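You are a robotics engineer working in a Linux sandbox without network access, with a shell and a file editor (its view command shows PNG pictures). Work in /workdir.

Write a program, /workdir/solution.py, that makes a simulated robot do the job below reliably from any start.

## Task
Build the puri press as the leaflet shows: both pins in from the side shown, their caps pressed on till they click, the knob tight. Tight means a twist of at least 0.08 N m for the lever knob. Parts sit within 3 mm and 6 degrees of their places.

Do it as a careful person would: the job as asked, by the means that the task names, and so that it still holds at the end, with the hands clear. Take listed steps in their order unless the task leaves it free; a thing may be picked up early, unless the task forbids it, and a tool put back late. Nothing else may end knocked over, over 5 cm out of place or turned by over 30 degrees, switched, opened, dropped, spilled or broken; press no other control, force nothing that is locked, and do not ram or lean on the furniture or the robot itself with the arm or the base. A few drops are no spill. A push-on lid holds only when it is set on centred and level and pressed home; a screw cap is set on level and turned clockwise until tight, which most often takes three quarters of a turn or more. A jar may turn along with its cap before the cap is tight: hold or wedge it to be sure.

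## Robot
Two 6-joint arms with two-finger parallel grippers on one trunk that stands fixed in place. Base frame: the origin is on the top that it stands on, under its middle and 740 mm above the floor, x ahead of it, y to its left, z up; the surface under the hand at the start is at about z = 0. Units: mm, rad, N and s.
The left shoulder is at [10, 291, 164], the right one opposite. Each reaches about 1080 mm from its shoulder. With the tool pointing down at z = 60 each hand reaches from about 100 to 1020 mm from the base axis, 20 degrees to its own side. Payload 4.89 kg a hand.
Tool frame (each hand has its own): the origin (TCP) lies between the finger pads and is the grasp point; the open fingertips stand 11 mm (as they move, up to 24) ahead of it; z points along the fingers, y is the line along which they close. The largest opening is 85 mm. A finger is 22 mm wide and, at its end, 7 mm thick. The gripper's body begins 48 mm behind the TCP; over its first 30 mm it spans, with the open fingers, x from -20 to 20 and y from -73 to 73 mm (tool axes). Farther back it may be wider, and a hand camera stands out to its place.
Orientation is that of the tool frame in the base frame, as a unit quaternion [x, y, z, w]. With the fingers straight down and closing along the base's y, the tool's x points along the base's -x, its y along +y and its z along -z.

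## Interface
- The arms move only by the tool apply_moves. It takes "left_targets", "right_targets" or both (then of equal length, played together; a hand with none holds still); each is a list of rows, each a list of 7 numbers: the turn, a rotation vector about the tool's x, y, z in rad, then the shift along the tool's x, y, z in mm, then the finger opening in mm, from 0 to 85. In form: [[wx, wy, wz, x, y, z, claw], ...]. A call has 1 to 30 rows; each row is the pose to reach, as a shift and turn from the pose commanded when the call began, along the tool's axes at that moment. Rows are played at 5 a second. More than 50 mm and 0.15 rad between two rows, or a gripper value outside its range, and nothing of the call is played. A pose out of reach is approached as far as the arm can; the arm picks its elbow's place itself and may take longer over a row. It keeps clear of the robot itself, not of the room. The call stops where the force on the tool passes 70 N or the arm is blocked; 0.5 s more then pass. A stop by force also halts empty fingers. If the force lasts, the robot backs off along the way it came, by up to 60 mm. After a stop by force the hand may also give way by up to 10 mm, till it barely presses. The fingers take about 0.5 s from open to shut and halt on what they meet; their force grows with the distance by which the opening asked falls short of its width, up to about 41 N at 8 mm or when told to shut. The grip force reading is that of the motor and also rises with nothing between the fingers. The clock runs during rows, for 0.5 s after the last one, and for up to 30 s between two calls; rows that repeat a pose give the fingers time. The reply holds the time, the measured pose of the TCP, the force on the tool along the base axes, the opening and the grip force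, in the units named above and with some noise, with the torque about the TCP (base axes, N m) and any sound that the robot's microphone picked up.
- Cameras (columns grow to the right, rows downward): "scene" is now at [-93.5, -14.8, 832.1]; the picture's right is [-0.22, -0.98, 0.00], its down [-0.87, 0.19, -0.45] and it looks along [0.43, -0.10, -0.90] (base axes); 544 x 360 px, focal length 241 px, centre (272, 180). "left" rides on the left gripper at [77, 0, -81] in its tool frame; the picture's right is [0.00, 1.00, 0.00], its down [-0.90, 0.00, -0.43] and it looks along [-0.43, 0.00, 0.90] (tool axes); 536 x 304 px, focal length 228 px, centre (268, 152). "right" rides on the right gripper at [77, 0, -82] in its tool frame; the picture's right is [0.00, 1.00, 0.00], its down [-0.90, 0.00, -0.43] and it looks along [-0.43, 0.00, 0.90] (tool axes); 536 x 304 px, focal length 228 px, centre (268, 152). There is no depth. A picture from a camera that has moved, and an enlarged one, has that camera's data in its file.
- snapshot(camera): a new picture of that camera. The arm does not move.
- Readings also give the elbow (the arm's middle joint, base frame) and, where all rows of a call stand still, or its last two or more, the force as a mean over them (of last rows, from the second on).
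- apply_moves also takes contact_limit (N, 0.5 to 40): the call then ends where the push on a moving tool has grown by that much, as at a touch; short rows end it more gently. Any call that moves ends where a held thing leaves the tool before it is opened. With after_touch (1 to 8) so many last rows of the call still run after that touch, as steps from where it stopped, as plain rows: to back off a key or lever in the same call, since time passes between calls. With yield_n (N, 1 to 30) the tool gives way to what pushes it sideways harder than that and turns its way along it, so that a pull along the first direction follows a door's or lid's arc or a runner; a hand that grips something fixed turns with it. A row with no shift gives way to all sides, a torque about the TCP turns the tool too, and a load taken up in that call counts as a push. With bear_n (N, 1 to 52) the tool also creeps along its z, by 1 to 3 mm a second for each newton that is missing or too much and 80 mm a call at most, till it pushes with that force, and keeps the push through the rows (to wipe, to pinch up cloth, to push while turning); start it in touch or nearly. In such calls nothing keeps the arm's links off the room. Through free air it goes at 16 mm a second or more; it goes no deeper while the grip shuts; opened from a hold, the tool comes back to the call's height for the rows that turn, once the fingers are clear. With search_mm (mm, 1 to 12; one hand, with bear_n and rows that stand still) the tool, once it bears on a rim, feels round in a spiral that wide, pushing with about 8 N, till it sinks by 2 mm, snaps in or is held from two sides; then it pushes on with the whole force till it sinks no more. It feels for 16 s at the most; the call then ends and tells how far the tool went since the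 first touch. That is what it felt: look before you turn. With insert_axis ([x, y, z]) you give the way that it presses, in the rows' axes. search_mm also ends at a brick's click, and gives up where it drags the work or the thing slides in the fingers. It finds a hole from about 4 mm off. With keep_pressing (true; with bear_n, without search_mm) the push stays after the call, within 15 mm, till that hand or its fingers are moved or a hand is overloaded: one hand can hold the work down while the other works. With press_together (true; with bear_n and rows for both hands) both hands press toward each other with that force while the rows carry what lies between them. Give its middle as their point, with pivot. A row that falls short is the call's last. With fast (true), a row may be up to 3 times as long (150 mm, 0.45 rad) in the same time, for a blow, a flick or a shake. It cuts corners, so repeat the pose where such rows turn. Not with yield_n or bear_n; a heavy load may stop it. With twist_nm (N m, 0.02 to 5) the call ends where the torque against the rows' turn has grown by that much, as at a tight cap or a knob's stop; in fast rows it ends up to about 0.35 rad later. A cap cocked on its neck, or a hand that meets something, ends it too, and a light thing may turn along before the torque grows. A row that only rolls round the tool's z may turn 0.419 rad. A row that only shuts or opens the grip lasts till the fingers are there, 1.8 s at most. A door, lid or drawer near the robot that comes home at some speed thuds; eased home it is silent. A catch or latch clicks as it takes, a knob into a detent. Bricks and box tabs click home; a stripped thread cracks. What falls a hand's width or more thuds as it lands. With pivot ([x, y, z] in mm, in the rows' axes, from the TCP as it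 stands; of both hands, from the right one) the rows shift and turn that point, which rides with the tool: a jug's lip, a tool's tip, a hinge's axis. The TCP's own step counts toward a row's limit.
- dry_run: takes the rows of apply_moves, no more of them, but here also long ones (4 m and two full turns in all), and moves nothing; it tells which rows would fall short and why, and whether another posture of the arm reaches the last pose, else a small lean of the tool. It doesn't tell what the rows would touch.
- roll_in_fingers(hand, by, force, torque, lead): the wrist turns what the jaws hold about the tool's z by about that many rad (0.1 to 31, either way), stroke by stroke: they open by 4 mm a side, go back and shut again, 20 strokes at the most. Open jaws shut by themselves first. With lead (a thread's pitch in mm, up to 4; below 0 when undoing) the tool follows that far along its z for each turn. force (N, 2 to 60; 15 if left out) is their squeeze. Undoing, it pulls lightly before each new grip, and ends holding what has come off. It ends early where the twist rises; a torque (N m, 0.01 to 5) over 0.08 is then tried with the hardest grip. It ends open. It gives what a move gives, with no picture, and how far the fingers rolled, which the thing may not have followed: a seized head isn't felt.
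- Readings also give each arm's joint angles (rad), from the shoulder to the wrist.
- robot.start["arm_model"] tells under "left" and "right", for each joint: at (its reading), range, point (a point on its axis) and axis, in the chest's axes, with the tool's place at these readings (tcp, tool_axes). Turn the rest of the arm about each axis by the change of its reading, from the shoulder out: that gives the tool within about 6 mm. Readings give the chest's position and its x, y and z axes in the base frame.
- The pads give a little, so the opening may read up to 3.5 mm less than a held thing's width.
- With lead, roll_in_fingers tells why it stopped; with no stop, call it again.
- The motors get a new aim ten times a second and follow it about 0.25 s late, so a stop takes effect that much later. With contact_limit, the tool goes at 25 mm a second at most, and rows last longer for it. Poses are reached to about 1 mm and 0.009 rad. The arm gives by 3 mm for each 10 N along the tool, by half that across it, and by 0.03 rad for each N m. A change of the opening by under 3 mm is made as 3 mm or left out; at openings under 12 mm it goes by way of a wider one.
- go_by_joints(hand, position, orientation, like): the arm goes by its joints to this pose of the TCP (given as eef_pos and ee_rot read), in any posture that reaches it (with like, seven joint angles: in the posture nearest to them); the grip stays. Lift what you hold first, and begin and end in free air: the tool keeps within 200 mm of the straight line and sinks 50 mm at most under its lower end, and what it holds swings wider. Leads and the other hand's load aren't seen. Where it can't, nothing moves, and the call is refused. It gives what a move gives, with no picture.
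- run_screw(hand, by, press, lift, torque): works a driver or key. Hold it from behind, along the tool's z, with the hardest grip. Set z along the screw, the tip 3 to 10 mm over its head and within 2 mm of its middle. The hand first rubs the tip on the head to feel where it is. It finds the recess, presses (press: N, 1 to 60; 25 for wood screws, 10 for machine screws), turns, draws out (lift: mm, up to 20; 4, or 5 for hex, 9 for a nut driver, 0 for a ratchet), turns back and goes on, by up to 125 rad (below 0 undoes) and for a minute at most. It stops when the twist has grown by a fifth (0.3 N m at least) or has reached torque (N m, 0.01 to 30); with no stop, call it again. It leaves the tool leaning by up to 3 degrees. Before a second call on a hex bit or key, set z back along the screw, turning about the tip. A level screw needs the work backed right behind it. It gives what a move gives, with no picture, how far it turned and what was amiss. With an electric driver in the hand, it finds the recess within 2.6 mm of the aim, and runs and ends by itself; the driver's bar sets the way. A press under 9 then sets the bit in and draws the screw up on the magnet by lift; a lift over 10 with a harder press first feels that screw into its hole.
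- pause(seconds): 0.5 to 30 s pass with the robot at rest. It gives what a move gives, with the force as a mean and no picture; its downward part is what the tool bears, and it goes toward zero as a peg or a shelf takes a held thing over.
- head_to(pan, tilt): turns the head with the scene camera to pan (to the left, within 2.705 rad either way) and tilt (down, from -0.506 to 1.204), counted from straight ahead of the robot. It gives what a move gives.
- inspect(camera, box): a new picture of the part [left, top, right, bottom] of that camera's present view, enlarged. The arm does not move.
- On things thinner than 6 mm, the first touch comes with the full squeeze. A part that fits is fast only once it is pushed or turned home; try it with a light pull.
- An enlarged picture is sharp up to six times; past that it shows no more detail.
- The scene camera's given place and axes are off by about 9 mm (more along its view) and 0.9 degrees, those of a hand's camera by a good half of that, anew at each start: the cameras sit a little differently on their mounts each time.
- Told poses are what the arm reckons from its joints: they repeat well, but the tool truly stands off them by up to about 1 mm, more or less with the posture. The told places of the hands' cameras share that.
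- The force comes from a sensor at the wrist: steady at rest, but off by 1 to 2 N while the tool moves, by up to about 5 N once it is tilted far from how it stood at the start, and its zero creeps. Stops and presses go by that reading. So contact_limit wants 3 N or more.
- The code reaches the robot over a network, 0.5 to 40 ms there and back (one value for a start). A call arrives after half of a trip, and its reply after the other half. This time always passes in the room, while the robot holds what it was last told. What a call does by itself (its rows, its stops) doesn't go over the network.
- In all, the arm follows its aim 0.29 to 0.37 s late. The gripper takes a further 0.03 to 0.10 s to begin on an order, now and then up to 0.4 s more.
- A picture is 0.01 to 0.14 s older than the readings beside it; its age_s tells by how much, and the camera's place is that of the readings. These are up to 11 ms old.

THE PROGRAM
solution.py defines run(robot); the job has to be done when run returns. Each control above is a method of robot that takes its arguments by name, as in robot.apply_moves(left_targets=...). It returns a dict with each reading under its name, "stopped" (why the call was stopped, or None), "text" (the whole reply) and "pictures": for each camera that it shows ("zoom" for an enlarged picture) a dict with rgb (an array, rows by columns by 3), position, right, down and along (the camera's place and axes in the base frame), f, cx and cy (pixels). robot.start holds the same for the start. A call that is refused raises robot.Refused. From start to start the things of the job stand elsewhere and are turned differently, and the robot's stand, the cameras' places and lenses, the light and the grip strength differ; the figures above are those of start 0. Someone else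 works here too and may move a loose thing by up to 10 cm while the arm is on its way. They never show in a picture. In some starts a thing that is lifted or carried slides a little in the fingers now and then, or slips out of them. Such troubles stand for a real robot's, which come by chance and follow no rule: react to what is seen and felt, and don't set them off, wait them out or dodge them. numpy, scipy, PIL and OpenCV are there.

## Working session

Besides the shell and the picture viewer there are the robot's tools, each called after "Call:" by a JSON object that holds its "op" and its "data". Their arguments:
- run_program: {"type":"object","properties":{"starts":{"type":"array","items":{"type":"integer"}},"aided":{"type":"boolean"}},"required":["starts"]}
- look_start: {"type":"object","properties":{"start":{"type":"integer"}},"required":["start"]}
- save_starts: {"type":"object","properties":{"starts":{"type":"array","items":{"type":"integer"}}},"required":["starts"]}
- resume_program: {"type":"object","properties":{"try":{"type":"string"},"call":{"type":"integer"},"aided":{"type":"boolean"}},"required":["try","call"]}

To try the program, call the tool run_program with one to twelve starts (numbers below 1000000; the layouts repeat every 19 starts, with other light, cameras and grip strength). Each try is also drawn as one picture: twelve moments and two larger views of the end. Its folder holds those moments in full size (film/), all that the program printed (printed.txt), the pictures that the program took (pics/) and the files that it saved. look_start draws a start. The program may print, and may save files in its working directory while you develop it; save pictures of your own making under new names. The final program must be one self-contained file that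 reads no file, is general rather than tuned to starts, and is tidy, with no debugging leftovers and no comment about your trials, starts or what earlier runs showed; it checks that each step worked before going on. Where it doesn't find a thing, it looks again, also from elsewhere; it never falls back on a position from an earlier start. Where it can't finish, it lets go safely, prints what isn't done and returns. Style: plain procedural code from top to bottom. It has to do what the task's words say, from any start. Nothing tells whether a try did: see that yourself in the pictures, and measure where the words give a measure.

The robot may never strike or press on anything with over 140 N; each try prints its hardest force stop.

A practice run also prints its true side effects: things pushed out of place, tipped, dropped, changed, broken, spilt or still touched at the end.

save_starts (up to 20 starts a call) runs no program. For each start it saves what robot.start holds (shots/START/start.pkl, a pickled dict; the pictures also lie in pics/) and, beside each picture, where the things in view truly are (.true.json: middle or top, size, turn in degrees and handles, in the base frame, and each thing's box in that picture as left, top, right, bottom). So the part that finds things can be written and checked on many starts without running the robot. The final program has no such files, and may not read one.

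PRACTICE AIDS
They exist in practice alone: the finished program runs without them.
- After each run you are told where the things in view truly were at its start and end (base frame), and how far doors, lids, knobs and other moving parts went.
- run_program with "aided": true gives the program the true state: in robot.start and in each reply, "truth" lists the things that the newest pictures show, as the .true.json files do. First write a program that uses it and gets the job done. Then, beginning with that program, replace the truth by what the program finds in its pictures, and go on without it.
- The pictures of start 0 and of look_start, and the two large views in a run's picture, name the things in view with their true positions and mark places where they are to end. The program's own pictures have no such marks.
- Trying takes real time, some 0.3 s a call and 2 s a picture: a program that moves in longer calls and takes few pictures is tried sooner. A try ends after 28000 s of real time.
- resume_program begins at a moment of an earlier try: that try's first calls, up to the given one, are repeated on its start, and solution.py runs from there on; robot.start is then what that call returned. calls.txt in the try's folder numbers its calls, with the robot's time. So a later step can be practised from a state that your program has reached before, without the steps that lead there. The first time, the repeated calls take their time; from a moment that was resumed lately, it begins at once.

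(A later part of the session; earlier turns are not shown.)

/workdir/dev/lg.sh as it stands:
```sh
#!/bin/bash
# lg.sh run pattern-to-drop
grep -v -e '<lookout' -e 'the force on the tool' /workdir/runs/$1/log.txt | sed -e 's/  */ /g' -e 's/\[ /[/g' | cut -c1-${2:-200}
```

```bash
cd /workdir && sed -n 1,290p src/e_job.py
```

```text
# ---------------------------------------------------------------- picking up and putting down

# name: what it goes onto, its pose there, and how far before that it is lined up
STEPS = {
    "plate": ("base", frame([0, 0, 20]), 26),
    "far pin": ("base", frame([93.2, LUG, 31], turn(-np.pi / 2 * EX)), 59),
    "far cap": ("base", frame([93.2, -LUG, 30], turn(np.pi / 2 * EX)), 16),
    "lever": ("base", frame([-93.2, 0, 54.2]), 26),
    "near pin": ("base", frame([-93.2, LUG, 54.2], turn(-np.pi / 2 * EX)), 59),
    "near cap": ("base", frame([-93.2, -LUG, 53.2], turn(np.pi / 2 * EX)), 16),
    "knob": ("lever", frame([205.4, 0, 8]), 17),
}
# Ways to hold a part: the point between the pads, the roll about the part's x that puts the
# pads on it, its width there, and how far the fingertips reach past the point.
HOLDS = {
    "plate": [((15, 0, 17), 0, 18, 8)],
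    "lever": [((x, 0, 0), roll * np.pi / 2, 16, 5) for roll in (0, 1, -1, 2) for x in (80, 105, 130, 160)],
    "pin": [((0, 0, 13), 0, 16, 6), ((0, 0, -14.5), 0, 8, 3.5)],
    "cap": [((0, 0, 13), 0, 18, 6), ((0, 0, 8), np.pi / 2, 16, 4), ((0, 0, 11), 0, 18, 3), ((0, 0, 5), 0, 18, 3)],
    "knob": [((0, 0, 19), 0, 31, 6.5)],
}
# The end of a part that the hand's own camera is best on.
CAMERA_SIDE = {"plate": EX, "lever": -EX, "pin": EZ, "cap": EZ, "knob": 0 * EZ}
PIN_SHORT = 5       # a pin is let go this far out; it is pushed home together with its cap


def goal(name):
    return where[STEPS[name][0]] @ STEPS[name][1]


def miss(name):
    """How far the part is from its place: across its way in, along it, and in angle."""
    T = inv(goal(name)) @ where[name]
    if kind(name) in ROUND:
        return norm(T[:2, 3]), T[2, 3], norm(swing(EZ, T[:3, 2]))
    return norm(T[:2, 3]), T[2, 3], norm(rotvec(T[:3, :3]))


def started(name):
    """Whether a pin is in its hole, a cap on its pin, or the knob on its stud."""
    across, along, angle = miss(name)
    return kind(name) in ROUND and across < 3.5 and angle < 0.25 and -4 < along < STEPS[name][2] - 5.5


def grips(name):
    """The grips on a part, each with its pose in the tool frame and whether it suits the building."""
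    what = kind(name)
    for rank, (point, roll, width, depth) in enumerate(HOLDS[what]):
        if what not in ROUND:
            turns = [(pitch, flip) for pitch in (14, 15, 16, 17, 18) for flip in (0, np.pi)]
        else:
            turns = [(pitch, 0) for pitch in ([0] if roll else range(-15, 17))]
        for pitch, flip in turns:
            R = turn(pitch * np.pi / 16 * EY) @ turn(flip * EZ) @ turn(roll * EX)
            suits = {"knob": pitch == 16, "cap": pitch in (8, 9), "pin": 6 <= abs(pitch) <= 9}.get(what, True)
            yield dict(pose=frame((fingertip(width) - depth) * EZ, R) @ frame(-np.array(point)), point=point, width=width,
                       suits=suits and not (rank if what in ROUND else roll), roll=abs(roll),
                       cost=0.1 * rank + 0.15 * (R[0] @ CAMERA_SIDE[what] < -0.1))


def stances(name, pose, grip):
    """The tool poses that hold the part at this pose with this grip, the most upright first."""
    spins, back = [0.0], inv(grip["pose"])
    if kind(name) in ROUND:
        spins = np.arctan2(-pose[2, 1], -pose[2, 0]) - np.arctan2(back[1, 2], back[0, 2]) + np.arange(20) * np.pi / 10
    poses = [pose @ frame(R=turn(spin * EZ)) @ back for spin in spins]
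    return sorted((T for T in poses if T[2, 2] < -0.45 and abs(T[2, 1]) < 0.8), key=lambda T: T[2, 2])


def strain(hand, T):
    return 1 + T[2, 2] + 0.5 * abs(T[2, 1]) + 0.1 * abs(T[0, 2]) + 0.02 * abs(unfold(hand, T)[6] - easy_yaw(hand, T))


def above(T):
    """Where the tool comes from to take or leave a thing at this pose."""
    return moved(T, 10 * EZ - 40 * T[:3, 2])


def has_room(name, grip, T, floor):
    """Whether the hand has the room to come, hold the part with the tool at this pose, and go."""
    return all(lowest(shape, T) > floor + 0.5
               and room(shape, T, [name]) > 0.8 and room(shape, (T + above(T)) / 2, [name]) > 0.8
               for shape in (gripper(grip["width"]), gripper(grip["width"] + 12)))


def workable(hand, name, grip, T, floor, also=()):
    return has_room(name, grip, T, floor) and attainable(hand, [above(T), moved(T, 5 * T[:3, 2]), moved(T, 10 * EZ), *also])


def in_hand(name):
    """The grip on a held part as it was last seen."""
    return dict(held[name]["grip"], pose=held[name]["pose"])


def pick_options(hand, name):
    """Grips with their tool poses, the easiest first and those near a failed one last."""
    options = [(grip, T) for grip in grips(name) for T in stances(name, where[name], grip)]
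    return sorted(options, key=lambda option: option[0]["cost"] + strain(hand, option[1]) + sum(
        np.exp(-(norm(at(option[1], 20 * EZ) - at(snag, 20 * EZ)) / 16) ** 2) * (0.3 + 0.3 * (option[1][:3, 1] @ snag[:3, 1]) ** 2)
        for snag in snags))


def floor_under(name):
    return min(lowest(SHAPES[kind(name)], where[name]), BOARD)


def build_stance(hand, name, grip):
    """The tool pose in which the hand puts the part on with this grip, or None."""
    place = goal(name) @ frame(PIN_SHORT * EZ * (kind(name) == "pin"))
    for T in sorted(stances(name, place, grip), key=lambda T: strain(hand, T))[:8]:
        if workable(hand, name, grip, T, BOARD, [moved(T, STEPS[name][2] * place[:3, 2])]):
            return T
    return None


def rest_options(hand, name, grip, rests):
    """Tool poses that lay the part on a free spot in one of these ways, the best first."""
    spots, options = link["free spot"] + lattice((45, 45, 0), 22.5), []
    crowd = [gap(SHAPES[kind(n)], at(inv(T), spots)) for n, T in where.items() if n != name]
    free = spots[np.argmax(np.minimum(np.min(crowd, 0), 70) - 0.1 * norm(spots - link["free spot"], axis=1))]
    for rank, (lie, _) in enumerate(rests):
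        for yaw in np.arange(4) * np.pi / 2:
            R = turn(yaw * EZ) @ turn(lie)
            pose = frame(free - R @ MIDDLE[kind(name)], R)
            pose[2, 3] += BOARD - lowest(SHAPES[kind(name)], pose)
            askew = 1 - R[:, 2] @ goal(name)[:3, 2]
            if room(SHAPES[kind(name)], pose, [name]) > 3:
                options += [(rank + 0.2 * askew + strain(hand, T), T) for T in stances(name, pose, grip)]
    return [T for _, T in sorted(options, key=lambda option: option[0])[:10]]


def rest_stance(hand, name, grip, rests, floor=BOARD - 3):
    return next((T for T in rest_options(hand, name, grip, rests) if workable(hand, name, grip, T, floor)), None)


def plan_pick(name):
    """The hand, grip and tool pose to pick the part up with, and where to lay it down again
    if it can't be built in with any grip that it offers now."""
    nearer, floor, rests = nearer_hand(middle(name)), floor_under(name), RESTS[kind(name)]
    builder = {"pin": "left", "cap": "right"}.get(kind(name), nearer)
    go_home(OTHER[builder])
    for grip, T in pick_options(builder, name):
        if (grip["suits"] or name == "lever") and workable(builder, name, grip, T, floor):
            if grip["roll"] or started(name) or build_stance(builder, name, grip) is not None:
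                return builder, grip, T, None
    now = np.argmin([norm(turn(lie)[2] - where[name][2, :3]) if kind(name) not in ROUND
                     else abs(turn(lie)[2, 2] - where[name][2, 2]) for lie, _ in rests])
    for choice in (rests[:1], rests[1:2] if name == "knob" and now == 3 else rests[now:now + 1]):
        for hand in (nearer, OTHER[nearer]):
            go_home(OTHER[hand])
            for grip, T in pick_options(hand, name):
                if has_room(name, grip, T, floor) and rest_options(hand, name, grip, choice):
                    rest = rest_stance(hand, name, grip, choice) if workable(hand, name, grip, T, floor) else None
                    if rest is not None:
                        return hand, grip, T, rest
    raise Setback(f"no hand can get at the {name}")


def pick_up(hand, name, grip, T, views):
    """Takes a last look from close above, grips the part and lifts it, or takes it from the other hand."""
    planned, in_place = where[name], started(name)
    set_fingers(hand, grip["width"] + 14)
    travel(hand, above(T))
    view = look(hand, middle(name), SPREAD[kind(name)] + 12)
    if not identify(views + [view], name, middle(name), 10) or match([view], name, where[name])[1] < 0.5 * SEEN:
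        raise Setback(f"the {name} isn't where it was")
    new = with_spin(name, where[name], grip["pose"], T)
    if norm((new - T)[:3, :3]) > 0.4 or norm(middle(name) - middle(name, planned)) > 8:
        raise Setback(f"the {name} lies otherwise than it seemed")
    T = new
    move(hand, above(T), moved(T, -28 * T[:3, 2]))
    short = feel(hand, T, 6, 3)
    if not short:
        settle(hand, T)
    if norm((tool(hand) - T)[:3, 3]) > 2.5:
        snags.append(T)
        shift(hand, above(T)[:3, 3] - T[:3, 3])
        raise Setback(f"the fingers didn't get down to the {name}")
    if short:
        shift(hand, -T[:3, 2])
    set_fingers(hand, 0)
    if not -4.5 < opening(hand) - grip["width"] < 2.5:
        snags.append(T)
        let_go(hand, grip["width"])
        raise Setback(f"the fingers didn't close on the {name}")
    giver, pose = held.get(name), grip["pose"].copy()
    pose[:3, 3] += (inv(tool(hand)) @ T)[:3, 3] * [1, 0, 1]
    held[name] = dict(hand=hand, grip=grip, pose=pose)
    where[name] = tool(hand) @ pose
    if giver:
        let_go(giver["hand"], giver["grip"]["width"])
    elif not in_place:
        move(hand, moved(tool(hand), 10 * EZ), above(tool(hand)), stride=12)


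def with_spin(name, pose, in_hand, like):
    """The tool pose that has the part at this pose; for a round part, the one most like the given one."""
    if kind(name) in ROUND:
        R = pose[:3, :3].T @ like[:3, :3] @ in_hand[:3, :3]
        pose = pose @ frame(R=turn(np.arctan2(R[1, 0] - R[0, 1], R[0, 0] + R[1, 1]) * EZ))
    return pose @ inv(in_hand)


def let_go(hand, width):
    for name in loads(hand):
        del held[name]
    set_fingers(hand, width + 12)
    move(hand, above(tool(hand)), stride=15)


def lower(hand, T, beyond):
    """Lowers the load till it touches. Tells how far above T that was."""
    feel(hand, moved(T, -beyond * EZ), 3.5, 1.5)
    return (tool(hand) - T)[2, 3]


def put_down(name, T):
    hand, width = held[name]["hand"], held[name]["grip"]["width"]
    travel(hand, above(T))
    move(hand, moved(T, 10 * EZ), stride=15)
    lower(hand, T, 15)
    let_go(hand, width)


def lay_aside(name):
    hand = held[name]["hand"]
    go_home(OTHER[hand])
    rest = rest_stance(hand, name, in_hand(name), RESTS[kind(name)], BOARD - 8)
    if rest is None:
        raise Setback(f"there is nowhere to lay the {name}")
    put_down(name, rest)


def hand_over(name):
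    """Passes a part that lay on its side or back to the other hand, a quarter turn more upright."""
    giver, roll = held[name]["hand"], held[name]["grip"]["roll"]
    taker = OTHER[giver]
    go_home(taker)
    for yaw in (0, np.pi):
        R = turn(-SIDE[giver] * np.pi / 4 * EX) @ turn(yaw * EZ) @ DOWN
        offer = frame(link["free spot"] + 70 * EZ - R @ middle(name, held[name]["pose"]), R)
        for grip in sorted(grips(name), key=lambda grip: grip["cost"]):
            for T in stances(name, offer @ held[name]["pose"], grip):
                if (grip["roll"] < roll and apart(gripper(30), offer, gripper(30), T) > 12
                        and has_room(name, grip, T, BOARD) and attainable(giver, [offer])):
                    travel(giver, offer)
                    if attainable(taker, [above(T), T]):
                        return pick_up(taker, name, grip, T, [look(giver, middle(name), SPREAD[name])])
    raise Setback(f"the {name} can't be passed from hand to hand")


def fetch(name):
    """Gets the part into a hand with a grip that suits the building."""
    for _ in range(4):
        views = locate(name)
        hand, grip, T, rest = plan_pick(name)
        pick_up(hand, name, grip, T, views)
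        if rest is None:
            while held[name]["grip"]["roll"]:
                hand_over(name)
            return
        put_down(name, rest)
    raise Setback(f"the {name} won't lie right")


# ---------------------------------------------------------------- building

def joint(name):
    """The point at which the part meets the base."""
    return at(goal(name), [93.2, 0, 11] if name == "plate" else [0, 0, 0])


def track(views, name, axes, play, reach):
    """The pose of a thing that has most likely not moved, and its match."""
    results = [home_in(views, name, where[name], axes, play, 0)]
    if results[0][1] < SURE + 0.1:
        evidence, share, pose = home_in(views, name, where[name], axes, 3 * np.array(play), reach)
        results.append((evidence - 3 - 0.2 * abs(evidence), share, pose))
    return best(results)[2], best(results)[1]


def measure(name, point, radius):
    """Fits the part and what it goes onto to a picture from each hand."""
    views, under = [look(hand, point, radius) for hand in SIDE], STEPS[name][0]
    guesses = {under: (np.eye(3), [1.5, 1.5, 0.8, 0.2, 0.2, 1]), name: (np.eye(3), [2, 2, 2, 3, 3, 3])}
    if name in held:
        guesses[name] = (tool(held[name]["hand"])[:3, :3], [3, 0.6, 3, 0.5, 8, 0.5])
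    for thing, (axes, play) in guesses.items():
        pose, share = track(views, thing, axes, play, 8)
        if share < 0.7 * SEEN:
```

```bash
cd /workdir && sed -n 291,540p src/e_job.py; cat src/z_dev.py
```

```text
            raise Setback(f"the {thing} isn't to be seen where it should be")
        guesses[thing] = (pose, axes, play)
    poses = fit(views, guesses, [1, 0.7, 0.5])
    place_base(poses.get("base", where["base"]))
    where.update(poses)
    if name in held:
        held[name]["pose"] = inv(tool(held[name]["hand"])) @ where[name]


def aim(name, before=0.0):
    """The tool pose that has the held part so far before its place, as the things stand now."""
    return with_spin(name, goal(name) @ frame(before * EZ), held[name]["pose"], tool(held[name]["hand"]))


def watch(hand, name, attempt):
    """Brings the free hand to where its camera sees the part go on."""
    outward = np.sign((joint(name) - middle("base"))[0])
    bearing = -SIDE[hand] * (np.pi / 2 + outward * (0.35, -0.35, 0.7, 0)[attempt % 4])
    lookout(hand, joint(name), bearing, 0.85, 290, name, STEPS[name][0])


def line_up(name, attempt):
    """Brings the held part in front of its place and corrects till both cameras see it in line."""
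    hand, lead, small = held[name]["hand"], STEPS[name][2], kind(name) in ROUND
    go_home(OTHER[hand])
    T = build_stance(hand, name, in_hand(name))
    if T is None:
        raise Setback(f"the {name} can't be brought to its place")
    travel(hand, moved(T, 50 * EZ))
    watch(OTHER[hand], name, attempt)
    measure(name, joint(name) + 25 * EZ, 65 if small else 100)
    for _ in range(5):
        T = aim(name, lead)
        shallow = fingertip(opening(hand)) - at(held[name]["pose"], held[name]["grip"]["point"])[2] < 2.5
        if (shallow and small) or norm((T - tool(hand))[:3, :3]) > 0.45 or not has_room(name, in_hand(name), T, BOARD):
            lay_aside(name)
            raise Setback(f"the {name} has shifted too far in the fingers")
        tip = at(inv(goal(name)), joint(name)) - lead * EZ
        off = at(inv(goal(name)) @ where[name], tip) - tip
        if norm(off[:2]) < 1.2 and abs(off[2] - lead) < 6:
            return settle(hand, T)
        over = moved(T, max((tool(hand) - T)[2, 3], 0) * EZ)
        move(hand, *([over, T] if norm(over - T) > 10 else [T]), stride=5, contact_limit=8)
        measure(name, joint(name) + min(lead / 2, 15) * goal(name)[:3, 2], 45 if small else 60)
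    raise Setback(f"the {name} won't line up")


def withdraw(name):
    hand = held[name]["hand"]
    shift(hand, (STEPS[name][2] - miss(name)[1]) * goal(name)[:3, 2], 8)
    raise Setback(f"the {name} caught on its way in")


def lay_on(name):
    hand = held[name]["hand"]
    if lower(hand, aim(name), 3) > 2.5:
        withdraw(name)
    let_go(hand, held[name]["grip"]["width"])


def push_pin(name):
    """Pushes the pin in by stages, and looks after each whether the base has given way."""
    hand = held[name]["hand"]
    for before, T in [(d, aim(name, d)) for d in (40, PIN_SHORT) if miss(name)[1] > d]:
        short = feel(hand, T, 5)
        measure(name, joint(name), 60)
        if max(short, miss(name)[1] - before) > 3:
            withdraw(name)
    let_go(hand, held[name]["grip"]["width"])


def brace(hand, point):
    """Brings the shut fingertips against the point on the hinge's line, from the hand's own side."""
    axes, side = where["base"][:3, :3], SIDE[hand]
    set_fingers(hand, 0)
    for lean in (0, 0.3, -0.3, 0.55):
        for tilt in (0.4, 0.55, 0.3, 0.15):
            for facing in (1, -1):
                R = axes @ turn(lean * EY) @ turn(-side * tilt * EX) @ turn(-facing * side * np.pi / 2 * EZ) @ DOWN
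                T = frame(point - R @ [-11 * facing, 0, fingertip(0) - 2], R)
                before, beyond = (moved(T, side * d * axes[:, 1]) for d in (8, -PIN_SHORT - 5))
                high = moved(before, 40 * EZ)
                if (clearance(hand, before) > 2 and apart(gripper(0), beyond, *hand_shape(OTHER[hand])) > 14
                        and reaches(hand, [high, before, beyond]) and route(hand, high)):
                    travel(hand, high)
                    move(hand, before, stride=15)
                    return feel(hand, beyond, 3.5, 1.2)
    raise Setback(f"the {hand} hand can't get behind the hinge")


def squeeze(name):
    """Closes both hands in along the hinge till the cap clicks, and eases off again."""
    axis, link["heard"], done = where["base"][:3, 1], "", 0.0
    before = force("left")
    while "snap" not in link["heard"] and done < 12 and (force("left") - before) @ axis < 30:
        play({hand: [moved(tool(hand), -1.2 * side * axis)] * 2 for hand, side in SIDE.items()})
        done += 1.2
    if "snap" in link["heard"]:
        fast.append(name)
    push = np.clip((force("left") - before) @ axis, 0, 40)
    play({hand: [moved(tool(hand), 0.15 * push * side * axis)] * 2 for hand, side in SIDE.items()})


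def press_cap(name):
    """The left fingertips back the pin's head while the right hand presses the cap on."""
    axis, width = where["base"][:3, 1], held[name]["grip"]["width"]
    try:
        brace("left", at(where[name.replace("cap", "pin")], 16 * EZ))
        if feel("right", aim(name), 4, 1.2) > 8.5:
            withdraw(name)
        squeeze(name)
        let_go("right", width)
        if name not in fast:
            brace("right", at(goal(name), 20 * EZ))
            squeeze(name)
            shift("right", 40 * EZ - 6 * axis)
    finally:
        if norm(tool("left")[:3, 3] - joint(name)) < 130:
            move("left", moved(tool("left"), 6 * axis), moved(tool("left"), 8 * axis + 45 * EZ), stride=15)
    if name not in fast:
        raise Setback(f"the {name} didn't click")


def screw_knob(name):
    hand, grip = held[name]["hand"], held[name]["grip"]
    if lower(hand, aim(name), 0) > 10.3:
        withdraw(name)
    del held[name]
    set_fingers(hand, 42)
    settle(hand, with_spin(name, goal(name) @ frame(7 * EZ), grip["pose"], tool(hand)))
    for _ in range(6):
        stopped = take_note(link["robot"].roll_in_fingers(hand=hand, by=15, force=15, torque=0.15, lead=1.25))
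        claw[hand] = round(opening(hand))
        if stopped:
            break
    where[name] = goal(name)
    if "torque asked for" in (stopped or ""):
        fast.append(name)
    let_go(hand, 34)
    if name not in fast:
        raise Setback("the knob didn't come tight")


def check(name, attempt):
    """Looks from both hands whether the part sits on its place."""
    for hand in SIDE:
        if norm(tool(hand)[:3, 3] - joint(name)) > 330 or (attempt and name in fast):
            watch(hand, name, attempt)
    measure(name, joint(name), 90 if kind(name) not in ROUND else 50)
    limits = (3, PIN_SHORT + 5, 0.17) if kind(name) == "pin" else (2.5, 2.8, 0.1)
    if (np.abs(miss(name)) > limits).any():
        raise Setback(f"the {name} doesn't sit right")


def build(name, attempt):
    """Puts one part on. On a further attempt it first looks round, and now and then grips anew."""
    if attempt:
        take_stock(0.5 * (attempt % 3))
    if name in held and (attempt % 2 == 0 or build_stance(held[name]["hand"], name, in_hand(name)) is None):
        lay_aside(name)
    if name not in fast:
        if name not in held:
            fetch(name)
        hand = held[name]["hand"]
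        if not started(name):
            line_up(name, attempt)
        {"pin": push_pin, "cap": press_cap, "knob": screw_knob}.get(kind(name), lay_on)(name)
        watch(OTHER[hand], name, attempt)
    check(name, attempt)
    built.append(name)


def true_up(attempt):
    """Looks over the whole press. Plate and lever have play in their hinges; one that sits off
    its place is taken by its bar and set right."""
    centre = middle("base") + 20 * EZ
    go_home(*SIDE)
    for hand, side in SIDE.items():
        lookout(hand, centre, -side * (np.pi / 2 + 0.2 * attempt), 0.6, 300, "plate", "lever")
    for name, tips in (("plate", (15, 0, 12)), ("lever", (108, 0, -4))):
        measure(name, centre, 120)
        if norm((middle(name) - middle(name, goal(name)))[:2]) > 2:
            hand = list(SIDE)[attempt % 2]
            T = where[name] @ frame(tips + fingertip(17) * EZ, DOWN)
            go_home(OTHER[hand])
            set_fingers(hand, 32)
            travel(hand, moved(T, 60 * EZ))
            if not feel(hand, T, 6, 4):
                settle(hand, T)
                set_fingers(hand, 0)
                change = goal(name) @ inv(where[name])
                level = frame(change[:3, 3] * [1, 1, 0], turn(rotvec(change[:3, :3]) * EZ))
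                feel(hand, level @ tool(hand), 6, 1)
                where[name] = goal(name)
            let_go(hand, 20)
            raise Setback(f"the {name} sat askew")


def prepare(attempt):
    """Finds everything. The place of the plate, which is the first to go, serves to lay parts on."""
    calibrate(attempt)
    take_stock(0.5 * attempt)
    if "plate" not in where:
        raise Setback("the plate isn't to be seen")
    link["free spot"] = middle("plate") * [1, 1, 0] + BOARD * EZ


def persist(step, attempts):
    """Tries a step till it works. Tells whether it did."""
    for attempt in range(attempts):
        try:
            step(attempt)
            return True
        except (Setback, link["robot"].Refused) as setback:
            print(f"Setback: {setback}.")
    return False


def clear_hands(attempt):
    """Lays down what is still held, at worst right where it is, and takes the hands away."""
    for name in list(held):
        hand, width = held[name]["hand"], held[name]["grip"]["width"]
        if attempt == 0:
            lay_aside(name)
        else:
            lower(hand, tool(hand), tool(hand)[2, 3])
            let_go(hand, width)
    for hand in SIDE:
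        if attempt:
            shift(hand, 40 * EZ)
        go_home(hand)


def run(robot):
    link.update(robot=robot, reading=robot.start, heard="")
    for camera, picture in robot.start["pictures"].items():
        place = inv(tool(camera)) @ told(picture) if camera in SIDE else told(picture)
        lens[camera] = dict(place=place, f=picture["f"], centre=np.array([picture["cx"], picture["cy"]]))
        mount[camera] = np.zeros(6)
    claw.update(left=85, right=85)
    for hand, side in SIDE.items():
        high = frame([*tool(hand)[:2, 3], max(tool(hand)[2, 3], 370)], tool(hand)[:3, :3])
        play({hand: steps(hand, [high, frame([480, 560 * side, 370], DOWN)])})
    done = persist(prepare, 4) and all(persist(partial(build, name), 9) for name in STEPS) and persist(true_up, 4)
    persist(clear_hands, 3)
    missing = [name for name in STEPS if name not in built] or ["setting plate and lever straight"]
    print("The press is built." if done else f"Not done: {', '.join(missing)}.")


# ================================================================ development wrappers
import time as _time, pickle as _pickle
np.set_printoptions(precision=2, suppress=True, linewidth=200)
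_D = dict(n=0, t0=_time.time(), truth={}, depth=0, dry=0, keep=[])
def _log(*a):
    with open('log.txt', 'a') as f:
        print(f"{link.get('reading',{}).get('clock',0):6.1f} {_time.time()-_D['t0']:5.0f}", '  '*_D['depth'], *a, file=f)
def _ps(n, T):
    return 'None' if T is None else f"{middle(n,T).round(1)} z{T[:3,2].round(2)} yaw{np.degrees(np.arctan2(T[1,0],T[0,0])):.1f}"
def _draw(views, poses, txt):
    ims = []
    for view in views[-3:]:
        im = np.ascontiguousarray(view['raw']).copy()
        for n, T in poses.items():
            if T is None: continue
            P, uv, ac, rim = traced(view, n, T); fr = unhidden(view, n, at(T, P))
            for p, k in zip(uv[fr], rim[fr]): cv2.circle(im, (int(p[0]*16-8), int(p[1]*16-8)), 9, (0,255,0) if k else (255,0,255), -1, cv2.LINE_AA, 4)
        cv2.putText(im, f"{_D['n']} {view['camera']} {txt}", (3, 12), 0, 0.42, (255,255,0), 1, cv2.LINE_AA)
        ims.append(cv2.resize(im, (536, 304)))
    cv2.imwrite(f"d{_D['n']:03d}.jpg", np.hstack(ims)[:, :, ::-1], [1, 88]); _D['n'] += 1
    return f"d{_D['n']-1:03d}"
def _wrap(name, before=None, after=None):
    f = globals()[name]
    def g(*a, **k):
        if before: _log(name, before(*a, **k)); _D['depth'] += 1
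        try: r = f(*a, **k)
        except Setback as e:
            _log('!!', name, e); raise
        finally:
            if before: _D['depth'] -= 1
        if after:
            t = after(r, *a, **k)
            if t is not None: _log('<' + name, t)
        return r
    globals()[name] = g
def _mv(r, camera, picture, hands):
    r['hs'] = [(round(opening(h)), tool(h)) for h in SIDE]; r['raw'] = picture['rgb']; _D['keep'].append(r); del _D['keep'][:-8]
    for v in _D['keep'][:-3]: v['maps'].clear()
def _note(r, reply):
    odd = [f"{k}: {str(v)[:150]}" for k, v in reply.items() if 'reach' in k or k == 'heard']
    if r or odd: return f"{str(r)[:110]} {odd} FL{force('left')} FR{force('right')}"
def _meas(r, name, point, radius):
    V = _D['keep'][-2:]; ns = [STEPS[name][0], name]
    T = inv(goal(name)) @ where[name]
    s = f"{name} rel {T[:3,3]} rot {rotvec(T[:3,:3]) if kind(name) not in ROUND else T[:3,2]} base {where['base'][:3,3]} {np.degrees(rotvec(where['base'][:3,:3])[2]):.2f} sh {np.array([[match([v],n,where[n])[1] for v in V] for n in ns]).ravel()} off {np.abs([v['off'][:3] for v in V]).max():.2f}"
    if name in ('plate', 'lever'): s += f" mid {at(inv(goal(name)), middle(name))[1]:.1f}"
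    if name in held:
        D = held[name]['pose'] @ inv(held[name]['grip']['pose']); s += f" inhand {(held[name]['pose']-held[name]['grip']['pose'])[:3,3]} {rotvec(D[:3,:3])[1]:.3f}"
    return s + ' ' + _draw(V, {n: where[n] for n in ns}, 'measure ' + name)
def _ident(r, views, name, point, reach):
    return f"{name} {r} {_ps(name, where.get(name))} sh {np.array([match([v],name,where[name])[1] for v in views]) if name in where else ''} " + _draw(views, {name: where.get(name)}, 'identify ' + name)
def _stock(r, veer):
    V = _D['keep'][-3:]
    return _draw(V, where, 'stock') + ''.join(f"\n        {n} {_ps(n,T)} {match(V,n,T)[1]:.2f}" for n, T in where.items())
def _dry(r, *a): _D['dry'] += 1
def _tp(T): return None if T is None else f"{T[:3,3].round()} z{T[:3,2].round(2)} x{T[:3,0].round(2)}"
import copy as _copy
def _dumping(name, count):
    f = globals()[name]
    def g(*a, **k):
        state = _copy.deepcopy(dict(where=where, mount=mount, held=held, built=built, reading={k: v for k, v in link['reading'].items() if k[:4] in ('left', 'righ')}))
        try: return f(*a, **k)
        finally:
            V = a[0] if name == 'identify' else _D['keep'][-count:]
            state.update(call=name, args=a[1:] if name == 'identify' else a, views=[dict(camera=v['camera'], told=v['told'], f=v['f'], centre=v['centre'], png=cv2.imencode('.jpg', v['raw'], [1, 97])[1], hands=v['hs']) for v in V])
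            _pickle.dump(state, open(f"s{_D['n']:03d}.pkl", 'wb'))
    globals()[name] = g
_dumping('measure', 2); _dumping('identify', 0); _dumping('take_stock', 3)
_measure = measure
def measure(name, point, radius):
    try: return _measure(name, point, radius)
    except Setback:
        _log('measure failed', _draw(_D['keep'][-2:], {n: where[n] for n in (STEPS[name][0], name)}, 'FAILED ' + name)); raise
_wrap('settle', after=lambda r, h, g: f"{h} {(tool(h)-g)[:3,3]} {norm((tool(h)-g)[:3,:3]):.3f}")
_wrap('make_view', after=_mv); _wrap('take_note', after=_note); _wrap('measure', after=_meas); _wrap('identify', after=_ident)
_wrap('take_stock', after=_stock); _wrap('reaches', after=_dry)
_wrap('calibrate', before=lambda a: a, after=lambda r, a: f"{_ps('base', where['base'])} L{mount['left']} R{mount['right']} sh {np.array([match([v],'base',where['base'])[1] for v in _D['keep'][-7:]])}")
_wrap('build', before=lambda n, a: f'{n.upper()} {a}')
_wrap('lookout', after=lambda r, h, *a: f"{h} {_tp(tool(h))} dry {_D['dry']}")
_wrap('plan_pick', after=lambda r, n: f"{r[0]} {_tp(r[2])} rest {_tp(r[3])} dry {_D['dry']}")
_wrap('pick_up', after=lambda r, h, *a: f"opening {opening(h)} grip {link['reading'][h+'_grasp_force']}")
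_wrap('feel', after=lambda r, h, *a: f"{h} short {r:.1f} F{force(h)}")
_wrap('lower', after=lambda r, h, *a: f"{h} height {r:.1f} F{force(h)}")
_wrap('brace', after=lambda r, h, *a: f"{h} {_tp(tool(h))} dry {_D['dry']}")
_wrap('squeeze', after=lambda r, n: f"{n in fast} FL{force('left')} FR{force('right')}")
_wrap('put_down', before=lambda n, T: n); _wrap('line_up', before=lambda n, a: n); _wrap('check', before=lambda n, a: n); _wrap('true_up', before=lambda a: a); _wrap('hand_over', before=lambda n: n)
_wrap('overview', before=lambda *a: a)
_run = run
def run(robot):
    try: _run(robot)
    except Exception:
        import traceback; _log(traceback.format_exc()); raise
    _log('end')
```

```bash
cd /workdir && dev/lg.sh 021_start962 230 | grep -v '^ [a-z]' | awk '/build LEVER 0/,/build NEAR PIN 0/'; echo; dev/lg.sh 021_start957 230 | grep -v '^ [a-z]' | awk '/build LEVER 0/,/build NEAR PIN 0/'
```

```text
 285.2 574 build LEVER 0
 303.7 594 <identify lever True [342.5 -105.8 29.3] z[-0. -0. 1.] yaw0.0 sh [0.69 0.68] d018
 303.7 595 <plan_pick right [319. -106. 48.] z[0. 0. -1.] x[-1. -0. -0.] rest None dry 71
 308.7 600 <identify lever True [342.6 -105.8 29.3] z[-0. -0.01 1. ] yaw0.1 sh [0.7 0.66 0.71] d019
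 313.6 604 <feel right short 0.0 F[1. 0.1 0.4]
 313.6 604 <settle right [0.17 0.17 -0. ] 0.003
 316.9 610 <pick_up opening 15.9 grip 44.8
 316.9 610 line_up lever
 322.8 622 <measure lever rel [-0.72 -1.48 53.58] rot [-0. 0.05 0. ] base [332.7 48.71 13.61] -0.42 sh [0.69 0.55 0.74 0.66] off 0.18 mid -1.5 inhand [0.13 -0.92 -2.61] 0.047 d020
 326.1 627 <measure lever rel [0.63 0.05 25.51] rot [-0.01 -0. -0. ] base [332.8 49.56 14.22] -0.13 sh [0.73 0.56 0.79 0.62] off 0.41 mid -0.2 inhand [-0.05 -1.15 -2.73] 0.045 d021
 328.0 629 <settle right [-0.41 -0.1 0.15] 0.011
 332.1 634 <feel right short 7.8 F[1.2 0.4 -1.3]
 332.1 634 <lower right height 4.9 F[1.2 0.4 -1.3]
 333.3 636 !! build the lever caught on its way in
 333.3 636 build LEVER 1
 333.3 636 overview (0.5,)
 342.6 652 <take_stock d022
 342.6 653 line_up lever
 348.4 663 <measure lever rel [-0.11 -0.25 50.02] rot [0. 0.03 0. ] base [333.08 48.41 13.92] -0.69 sh [0.64 0.6 0.79 0.68] off 0.15 mid 0.2 inhand [-0.01 -0.79 -1.64] 0.073 d023
 351.6 669 <measure lever rel [0.25 -0.5 25.44] rot [-0.01 -0.01 0. ] base [333.05 48.67 13.92] -0.47 sh [0.68 0.65 0.86 0.6 ] off 0.20 mid -0.3 inhand [0.06 -1.04 -1.39] 0.069 d024
 354.8 673 <settle right [0.33 -0.26 -0.25] 0.011
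 359.5 680 <feel right short 2.9 F[0.4 0.2 -1.2]
 359.5 680 <lower right height -0.1 F[0.4 0.2 -1.2]
 362.7 683 check lever
 362.7 686 <measure lever rel [-0.56 -1.01 0.06] rot [0. 0. 0.] base [333.03 48.76 13.59] -0.37 sh [0.69 0.59 0.7 0.64] off 0.22 mid -0.7 d025
 362.7 686 build NEAR PIN 0

 323.5 640 build LEVER 0
 342.4 659 <identify lever True [279.3 -149.1 27. ] z[0. -0.01 1. ] yaw0.5 sh [0.73 0.74] d021
 342.4 660 <plan_pick right [256. -150. 46.] z[-0. 0.01 -1. ] x[-1. -0.01 0. ] rest None dry 85
 347.2 665 <identify lever True [279.3 -148.9 27.1] z[-0. -0.01 1. ] yaw0.5 sh [0.72 0.73 0.68] d022
 351.8 669 <feel right short 0.0 F[-0.4 0. 0.7]
 351.8 669 <settle right [-0.37 0.06 -0.28] 0.011
 355.0 674 <pick_up opening 16.0 grip 34.5
 355.0 674 line_up lever
 356.7 677 !! take_note the lever slipped out of the fingers
 356.7 677 !! line_up the lever slipped out of the fingers
 356.7 677 !! build the lever slipped out of the fingers
 356.7 677 build LEVER 1
 356.7 677 overview (0.5,)
 374.2 721 <take_stock d023
 401.4 743 <identify lever True [286.1 -88.7 20. ] z[0.01 -0.01 1. ] yaw-0.3 sh [0.73 0.74] d024
 401.4 744 <plan_pick right [343. -89. 38.] z[-0.01 0.01 -1. ] x[-1. 0. 0.01] rest None dry 101
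 406.4 749 <identify lever True [286.1 -88.6 20.1] z[0.01 -0. 1. ] yaw-0.3 sh [0.75 0.71 0.71] d025
 411.2 754 <feel right short 0.0 F[-0.6 0.2 0.7]
 413.2 755 <settle right [0.16 -0.83 0.25] 0.005
 416.4 761 <pick_up opening 16.0 grip 35.1
 416.4 761 line_up lever
 422.7 774 <measure lever rel [-0.73 -0.39 50.4 ] rot [0. 0.01 0.01] base [283.18 -0.05 11.48] -1.85 sh [0.59 0.51 0.72 0.75] off 0.24 mid 0.4 inhand [0.08 0.9 -0.4 ] 0.004 d026
 425.7 780 <measure lever rel [0.34 -1.14 25.92] rot [-0. 0. 0.01] base [282.92 0.28 11.78] -1.84 sh [0.61 0.46 0.77 0.61] off 0.51 mid -0.2 inhand [0.48 1.06 0.13] 0.000 d027
 427.6 784 <measure lever rel [-0.49 0.43 26.25] rot [-0.01 0. -0. ] base [282.94 0.28 11.93] -1.80 sh [0.62 0.47 0.76 0.6 ] off 0.48 mid 0.3 inhand [0.19 0.93 -0.54] 0.003 d028
 430.4 788 <settle right [-0.27 0.38 -0.08] 0.004
 433.4 794 <feel right short 14.9 F[-0.1 0.4 -1.3]
 433.4 794 <lower right height 11.9 F[-0.1 0.4 -1.3]
 434.4 795 !! build the lever caught on its way in
 434.4 795 build LEVER 2
 434.4 795 overview (1.0,)
 444.5 815 <take_stock d029
 444.5 816 put_down lever
 457.7 835 <feel right short 14.1 F[-0.5 0.3 -1. ]
 457.7 835 <lower right height -0.9 F[-0.5 0.3 -1. ]
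 474.8 858 <identify lever True [307.7 196.3 19.7] z[0.01 0.01 1. ] yaw90.4 sh [0.63 0.63] d030
 474.8 862 <plan_pick left [308. 173. 39.] z[-0.01 -0.01 -1. ] x[0.01 -1. 0. ] rest None dry 119
 487.8 878 <identify lever True [307.8 196.4 19.8] z[0. 0. 1.] yaw90.4 sh [0.63 0.62 0.75] d031
 501.0 888 <feel left short 0.0 F[0.6 -0.2 0.4]
 503.0 890 <settle left [-0.29 -0.44 0.69] 0.011
 506.2 894 !! take_note the lever slipped out of the fingers
 506.2 894 !! pick_up the lever slipped out of the fingers
 506.2 894 !! build the lever slipped out of the fingers
 506.2 894 build LEVER 3
 506.2 894 overview (0.0,)
 524.6 929 <take_stock d032
 549.3 954 <identify lever True [310.6 193.3 19.9] z[-0.06 0.01 1. ] yaw86.7 sh [0.58 0.56] d033
 549.3 959 <plan_pick left [308. 171. 39.] z[0.06 -0.01 -1. ] x[-0.06 -1. 0.01] rest None dry 133
 562.2 973 <identify lever True [310.4 193.3 19.7] z[-0.01 0.01 1. ] yaw86.7 sh [0.61 0.58 0.75] d034
 574.9 981 <feel left short 0.0 F[0.3 -0.3 0.4]
 576.9 982 <settle left [0.89 0.48 -0.01] 0.006
 580.1 986 <pick_up opening 16.0 grip 35.6
 580.1 986 line_up lever
 588.1 1000 <measure lever rel [1.04 1.67 51.81] rot [0.01 0. -0. ] base [282.81 -0.61 11.42] -1.35 sh [0.63 0.64 0.66 0.68] off 0.38 mid 1.5 inhand [0.24 -0.02 -1.42] 0.004 d035
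 591.6 1004 <measure lever rel [-0.31 0.31 25.7 ] rot [-0. -0. -0.01] base [282.78 -0.43 11.52] -1.11 sh [0.64 0.68 0.55 0.77] off 0.39 mid -0.3 inhand [0.24 0.2 -1.64] 0.003 d036
 591.6 1004 <settle left [-0.39 -0.07 0.05] 0.012
 596.5 1009 <feel left short 2.8 F[0.5 -0.1 -1. ]
 596.5 1009 <lower left height -0.2 F[0.5 -0.1 -1. ]
 599.5 1011 check lever
 599.5 1013 <measure lever rel [0.37 -1.32 1.03] rot [-0.04 0.01 0.01] base [282.92 -0.68 11.03] -1.29 sh [0.68 0.63 0.64 0.72] off 0.24 mid -0.4 d037
 599.5 1013 build NEAR PIN 0
```

Call:
{"op": "run_program", "data": {"starts": [963,964,965,967,968,958], "aided": true}}

```text
start 963: the program ran to its end; ended at 806 s after 545 calls; force stops 1, the hardest at 70 N; side effects: none; picture: runs/022_start963/film.png
truly, at the start (base frame, mm): press plate middle [269.0, 245.0, 25.0], turned -90.0 degrees; press lever middle [243.0, -105.0, 33.0], turned -90.0 degrees; hinge pin middle [137.0, 189.0, 26.0], turned -85.0 degrees; lever knob middle [374.0, -237.0, 28.0], turned -3.0 degrees; pin cap middle [149.0, -183.0, 28.0], turned 0.0 degrees; pin cap middle [209.0, -183.0, 28.0], turned 0.0 degrees; puri press leaflet middle [516.0, -6.0, 133.0], turned -90.0 degrees; red chutney pot middle [428.0, 521.0, 26.0], turned -90.0 degrees; green chutney pot middle [428.0, 599.0, 26.0], turned -90.0 degrees; platter middle [350.0, 560.0, 6.0], turned -90.0 degrees
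truly, at the end (base frame, mm): press plate middle [246.0, 49.0, 45.0], turned -90.0 degrees; press lever middle [242.0, 48.0, 71.0], turned -90.0 degrees; hinge pin middle [139.0, 52.0, 65.0], turned 180.0 degrees; hinge pin middle [325.0, 51.0, 42.0], turned 180.0 degrees; lever knob middle [344.0, 48.0, 90.0], turned 41.0 degrees; pin cap middle [139.0, 19.0, 65.0], turned 180.0 degrees; pin cap middle [325.0, 18.0, 42.0], turned 0.0 degrees; green chutney pot middle [428.0, 599.0, 26.0], turned -90.0 degrees; red chutney pot middle [428.0, 521.0, 26.0], turned -90.0 degrees; platter middle [350.0, 560.0, 6.0], turned -90.0 degrees
Setback: the lever sat askew.
The press is built.

start 964: the program ran to its end; ended at 783 s after 459 calls; force stops 0; side effects: none; picture: runs/022_start964/film.png
truly, at the start (base frame, mm): press plate middle [377.0, 270.0, 25.0], turned -84.0 degrees; press lever middle [343.0, -105.0, 33.0], turned -90.0 degrees; hinge pin middle [237.0, 293.0, 26.0], turned -85.0 degrees; hinge pin middle [237.0, 189.0, 26.0], turned -85.0 degrees; lever knob middle [354.0, -226.0, 28.0], turned 143.0 degrees; puri press leaflet middle [590.0, 101.0, 133.0], turned -89.0 degrees; red chutney pot middle [528.0, 521.0, 26.0], turned -90.0 degrees; egg pakoda middle [444.0, 521.0, 25.0], turned -60.0 degrees; egg pakoda middle [368.0, 521.0, 25.0], turned 160.0 degrees; press base middle [332.0, 50.0, 45.0], turned -90.0 degrees; platter middle [450.0, 560.0, 6.0], turned -90.0 degrees; green chutney pot middle [528.0, 599.0, 26.0], turned -90.0 degrees; small bamboo board middle [340.0, 50.0, 13.0], turned -90.0 degrees; egg pakoda middle [444.0, 599.0, 25.0], turned -130.0 degrees
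truly, at the end (base frame, mm): press plate middle [346.0, 48.0, 45.0], turned -92.0 degrees; press lever middle [343.0, 47.0, 71.0], turned -92.0 degrees; hinge pin middle [425.0, 48.0, 42.0], turned 178.0 degrees; hinge pin middle [239.0, 54.0, 65.0], turned -2.0 degrees; lever knob middle [445.0, 44.0, 90.0], turned 177.0 degrees; pin cap middle [238.0, 21.0, 65.0], turned -2.0 degrees; pin cap middle [424.0, 15.0, 42.0], turned -1.0 degrees; green chutney pot middle [528.0, 599.0, 26.0], turned -90.0 degrees; red chutney pot middle [528.0, 521.0, 26.0], turned -90.0 degrees; egg pakoda middle [444.0, 599.0, 25.0], turned -130.0 degrees; egg pakoda middle [444.0, 521.0, 25.0], turned -60.0 degrees; platter middle [450.0, 560.0, 6.0], turned -90.0 degrees
Setback: the lever sat askew.
Setback: the lever sat askew.
The press is built.

start 965: the program ran to its end; ended at 482 s after 383 calls; force stops 0; side effects: none; picture: runs/022_start965/film.png
truly, at the start (base frame, mm): press plate middle [269.0, 195.0, 25.0], turned -90.0 degrees; press lever middle [195.0, -150.0, 33.0], turned 112.0 degrees; hinge pin middle [137.0, 243.0, 26.0], turned -85.0 degrees; hinge pin middle [137.0, 139.0, 26.0], turned -85.0 degrees; lever knob middle [356.0, -245.0, 28.0], turned 7.0 degrees; pin cap middle [149.0, -233.0, 28.0], turned 0.0 degrees; pin cap middle [209.0, -233.0, 28.0], turned 0.0 degrees; puri press leaflet middle [515.0, -28.0, 133.0], turned -90.0 degrees
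truly, at the end (base frame, mm): press plate middle [245.0, -1.0, 45.0], turned -91.0 degrees; press lever middle [197.0, -149.0, 32.0], turned 112.0 degrees; hinge pin middle [136.0, 243.0, 26.0], turned -1.0 degrees; hinge pin middle [324.0, 1.0, 42.0], turned -180.0 degrees; lever knob middle [355.0, -245.0, 28.0], turned 7.0 degrees; pin cap middle [148.0, -233.0, 28.0], turned 0.0 degrees; pin cap middle [324.0, -32.0, 42.0], turned 0.0 degrees; green chutney pot middle [428.0, 549.0, 26.0], turned -90.0 degrees; red chutney pot middle [428.0, 471.0, 26.0], turned -90.0 degrees; egg pakoda middle [344.0, 471.0, 25.0], turned -60.0 degrees; platter middle [350.0, 510.0, 6.0], turned -90.0 degrees
Setback: the plate isn't where it was.
Setback: the lever can't be passed from hand to hand.
Setback: there is nowhere to lay the lever.
Setback: there is nowhere to lay the lever.
Setback: there is nowhere to lay the lever.
Setback: there is nowhere to lay the lever.
Setback: there is nowhere to lay the lever.
Setback: there is nowhere to lay the lever.
Setback: there is nowhere to lay the lever.
Setback: there is nowhere to lay the lever.
Setback: there is nowhere to lay the lever.
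Not done: lever, near pin, near cap, knob.

start 967: the program ran to its end; ended at 761 s after 450 calls; force stops 0; side effects: none; picture: runs/022_start967/film.png
truly, at the start (base frame, mm): press plate middle [369.0, 195.0, 25.0], turned -90.0 degrees; press lever middle [343.0, -155.0, 33.0], turned -90.0 degrees; hinge pin middle [237.0, 243.0, 26.0], turned -85.0 degrees; hinge pin middle [237.0, 139.0, 26.0], turned -85.0 degrees; lever knob middle [341.0, -275.0, 28.0], turned -95.0 degrees; puri press leaflet middle [610.0, -3.0, 133.0], turned -92.0 degrees; red chutney pot middle [528.0, 471.0, 26.0], turned -90.0 degrees; egg pakoda middle [444.0, 471.0, 25.0], turned -60.0 degrees; green chutney pot middle [528.0, 549.0, 26.0], turned -90.0 degrees; egg pakoda middle [368.0, 471.0, 25.0], turned 160.0 degrees; platter middle [450.0, 510.0, 6.0], turned -90.0 degrees; press base middle [332.0, 0.0, 45.0], turned -90.0 degrees; egg pakoda middle [444.0, 549.0, 25.0], turned -130.0 degrees; small bamboo board middle [340.0, 0.0, 13.0], turned -90.0 degrees
truly, at the end (base frame, mm): press plate middle [346.0, -1.0, 45.0], turned -90.0 degrees; press lever middle [341.0, -2.0, 71.0], turned -91.0 degrees; hinge pin middle [425.0, 1.0, 42.0], turned 180.0 degrees; hinge pin middle [238.0, 3.0, 66.0], turned -3.0 degrees; lever knob middle [442.0, -4.0, 90.0], turned -67.0 degrees; pin cap middle [238.0, -30.0, 66.0], turned -2.0 degrees; pin cap middle [424.0, -33.0, 42.0], turned 0.0 degrees; green chutney pot middle [528.0, 549.0, 26.0], turned -90.0 degrees; egg pakoda middle [444.0, 549.0, 25.0], turned -130.0 degrees; red chutney pot middle [528.0, 471.0, 26.0], turned -90.0 degrees; egg pakoda middle [444.0, 471.0, 25.0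], turned -60.0 degrees; platter middle [450.0, 510.0, 6.0], turned -90.0 degrees; egg pakoda middle [368.0, 471.0, 25.0], turned 160.0 degrees
Setback: the plate isn't where it was.
The press is built.

start 968: the program ran to its end; ended at 731 s after 432 calls; force stops 0; side effects: none; picture: runs/022_start968/film.png
truly, at the start (base frame, mm): press plate middle [319.0, 195.0, 25.0], turned -90.0 degrees; press lever middle [293.0, -155.0, 33.0], turned -90.0 degrees; hinge pin middle [187.0, 243.0, 26.0], turned -85.0 degrees; hinge pin middle [187.0, 139.0, 26.0], turned -85.0 degrees; lever knob middle [288.0, -288.0, 28.0], turned 146.0 degrees; puri press leaflet middle [554.0, 42.0, 133.0], turned -86.0 degrees; red chutney pot middle [478.0, 471.0, 26.0], turned -90.0 degrees; egg pakoda middle [394.0, 471.0, 25.0], turned -60.0 degrees; press base middle [282.0, 0.0, 45.0], turned -90.0 degrees
truly, at the end (base frame, mm): press plate middle [295.0, -2.0, 45.0], turned -91.0 degrees; press lever middle [290.0, -3.0, 71.0], turned -91.0 degrees; hinge pin middle [187.0, 3.0, 66.0], turned 179.0 degrees; hinge pin middle [374.0, -1.0, 42.0], turned 179.0 degrees; lever knob middle [391.0, -4.0, 90.0], turned -169.0 degrees; pin cap middle [373.0, -34.0, 42.0], turned -1.0 degrees; pin cap middle [186.0, -30.0, 66.0], turned 179.0 degrees; green chutney pot middle [478.0, 549.0, 26.0], turned -90.0 degrees; red chutney pot middle [478.0, 471.0, 26.0], turned -90.0 degrees; egg pakoda middle [394.0, 549.0, 25.0], turned -130.0 degrees; egg pakoda middle [394.0, 471.0, 25.0], turned -60.0 degrees; platter middle [400.0, 510.0, 6.0], turned -90.0 degrees
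The press is built.

start 958: the program ran to its end; ended at 2189 s after 1453 calls; force stops 0; side effects: none; picture: runs/022_start958/film.png
truly, at the start (base frame, mm): press plate middle [374.0, 200.0, 25.0], turned 17.0 degrees; press lever middle [362.0, -161.0, 33.0], turned -105.0 degrees; hinge pin middle [237.0, 243.0, 26.0], turned -85.0 degrees; hinge pin middle [237.0, 139.0, 26.0], turned -85.0 degrees; lever knob middle [537.0, -268.0, 16.0], turned 108.0 degrees; pin cap middle [249.0, -233.0, 28.0], turned 0.0 degrees; pin cap middle [309.0, -233.0, 28.0], turned 0.0 degrees; puri press leaflet middle [608.0, -5.0, 133.0], turned -91.0 degrees; red chutney pot middle [528.0, 471.0, 26.0], turned -90.0 degrees; egg pakoda middle [444.0, 471.0, 25.0], turned -60.0 degrees; egg pakoda middle [368.0, 471.0, 25.0], turned 160.0 degrees; press base middle [332.0, 0.0, 45.0], turned -90.0 degrees
truly, at the end (base frame, mm): press plate middle [346.0, -2.0, 45.0], turned -91.0 degrees; press lever middle [343.0, -2.0, 71.0], turned -91.0 degrees; hinge pin middle [239.0, 2.0, 65.0], turned -1.0 degrees; lever knob middle [426.0, 198.0, 26.0], turned -68.0 degrees; pin cap middle [238.0, -31.0, 65.0], turned -1.0 degrees; green chutney pot middle [528.0, 549.0, 26.0], turned -90.0 degrees; egg pakoda middle [444.0, 549.0, 25.0], turned -130.0 degrees; red chutney pot middle [528.0, 471.0, 26.0], turned -90.0 degrees; egg pakoda middle [444.0, 471.0, 25.0], turned -60.0 degrees; egg pakoda middle [368.0, 549.0, 25.0], turned 90.0 degrees; platter middle [450.0, 510.0, 6.0], turned -90.0 degrees; egg pakoda middle [368.0, 471.0, 25.0], turned 160.0 degrees
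Setback: the knob won't lie right.
Setback: the knob won't lie right.
Setback: the knob won't lie right.
Setback: the knob won't lie right.
Setback: the knob won't lie right.
Setback: the knob won't lie right.
Setback: the knob won't lie right.
Setback: the knob won't lie right.
Setback: the knob isn't where it was.
Not done: knob.
```

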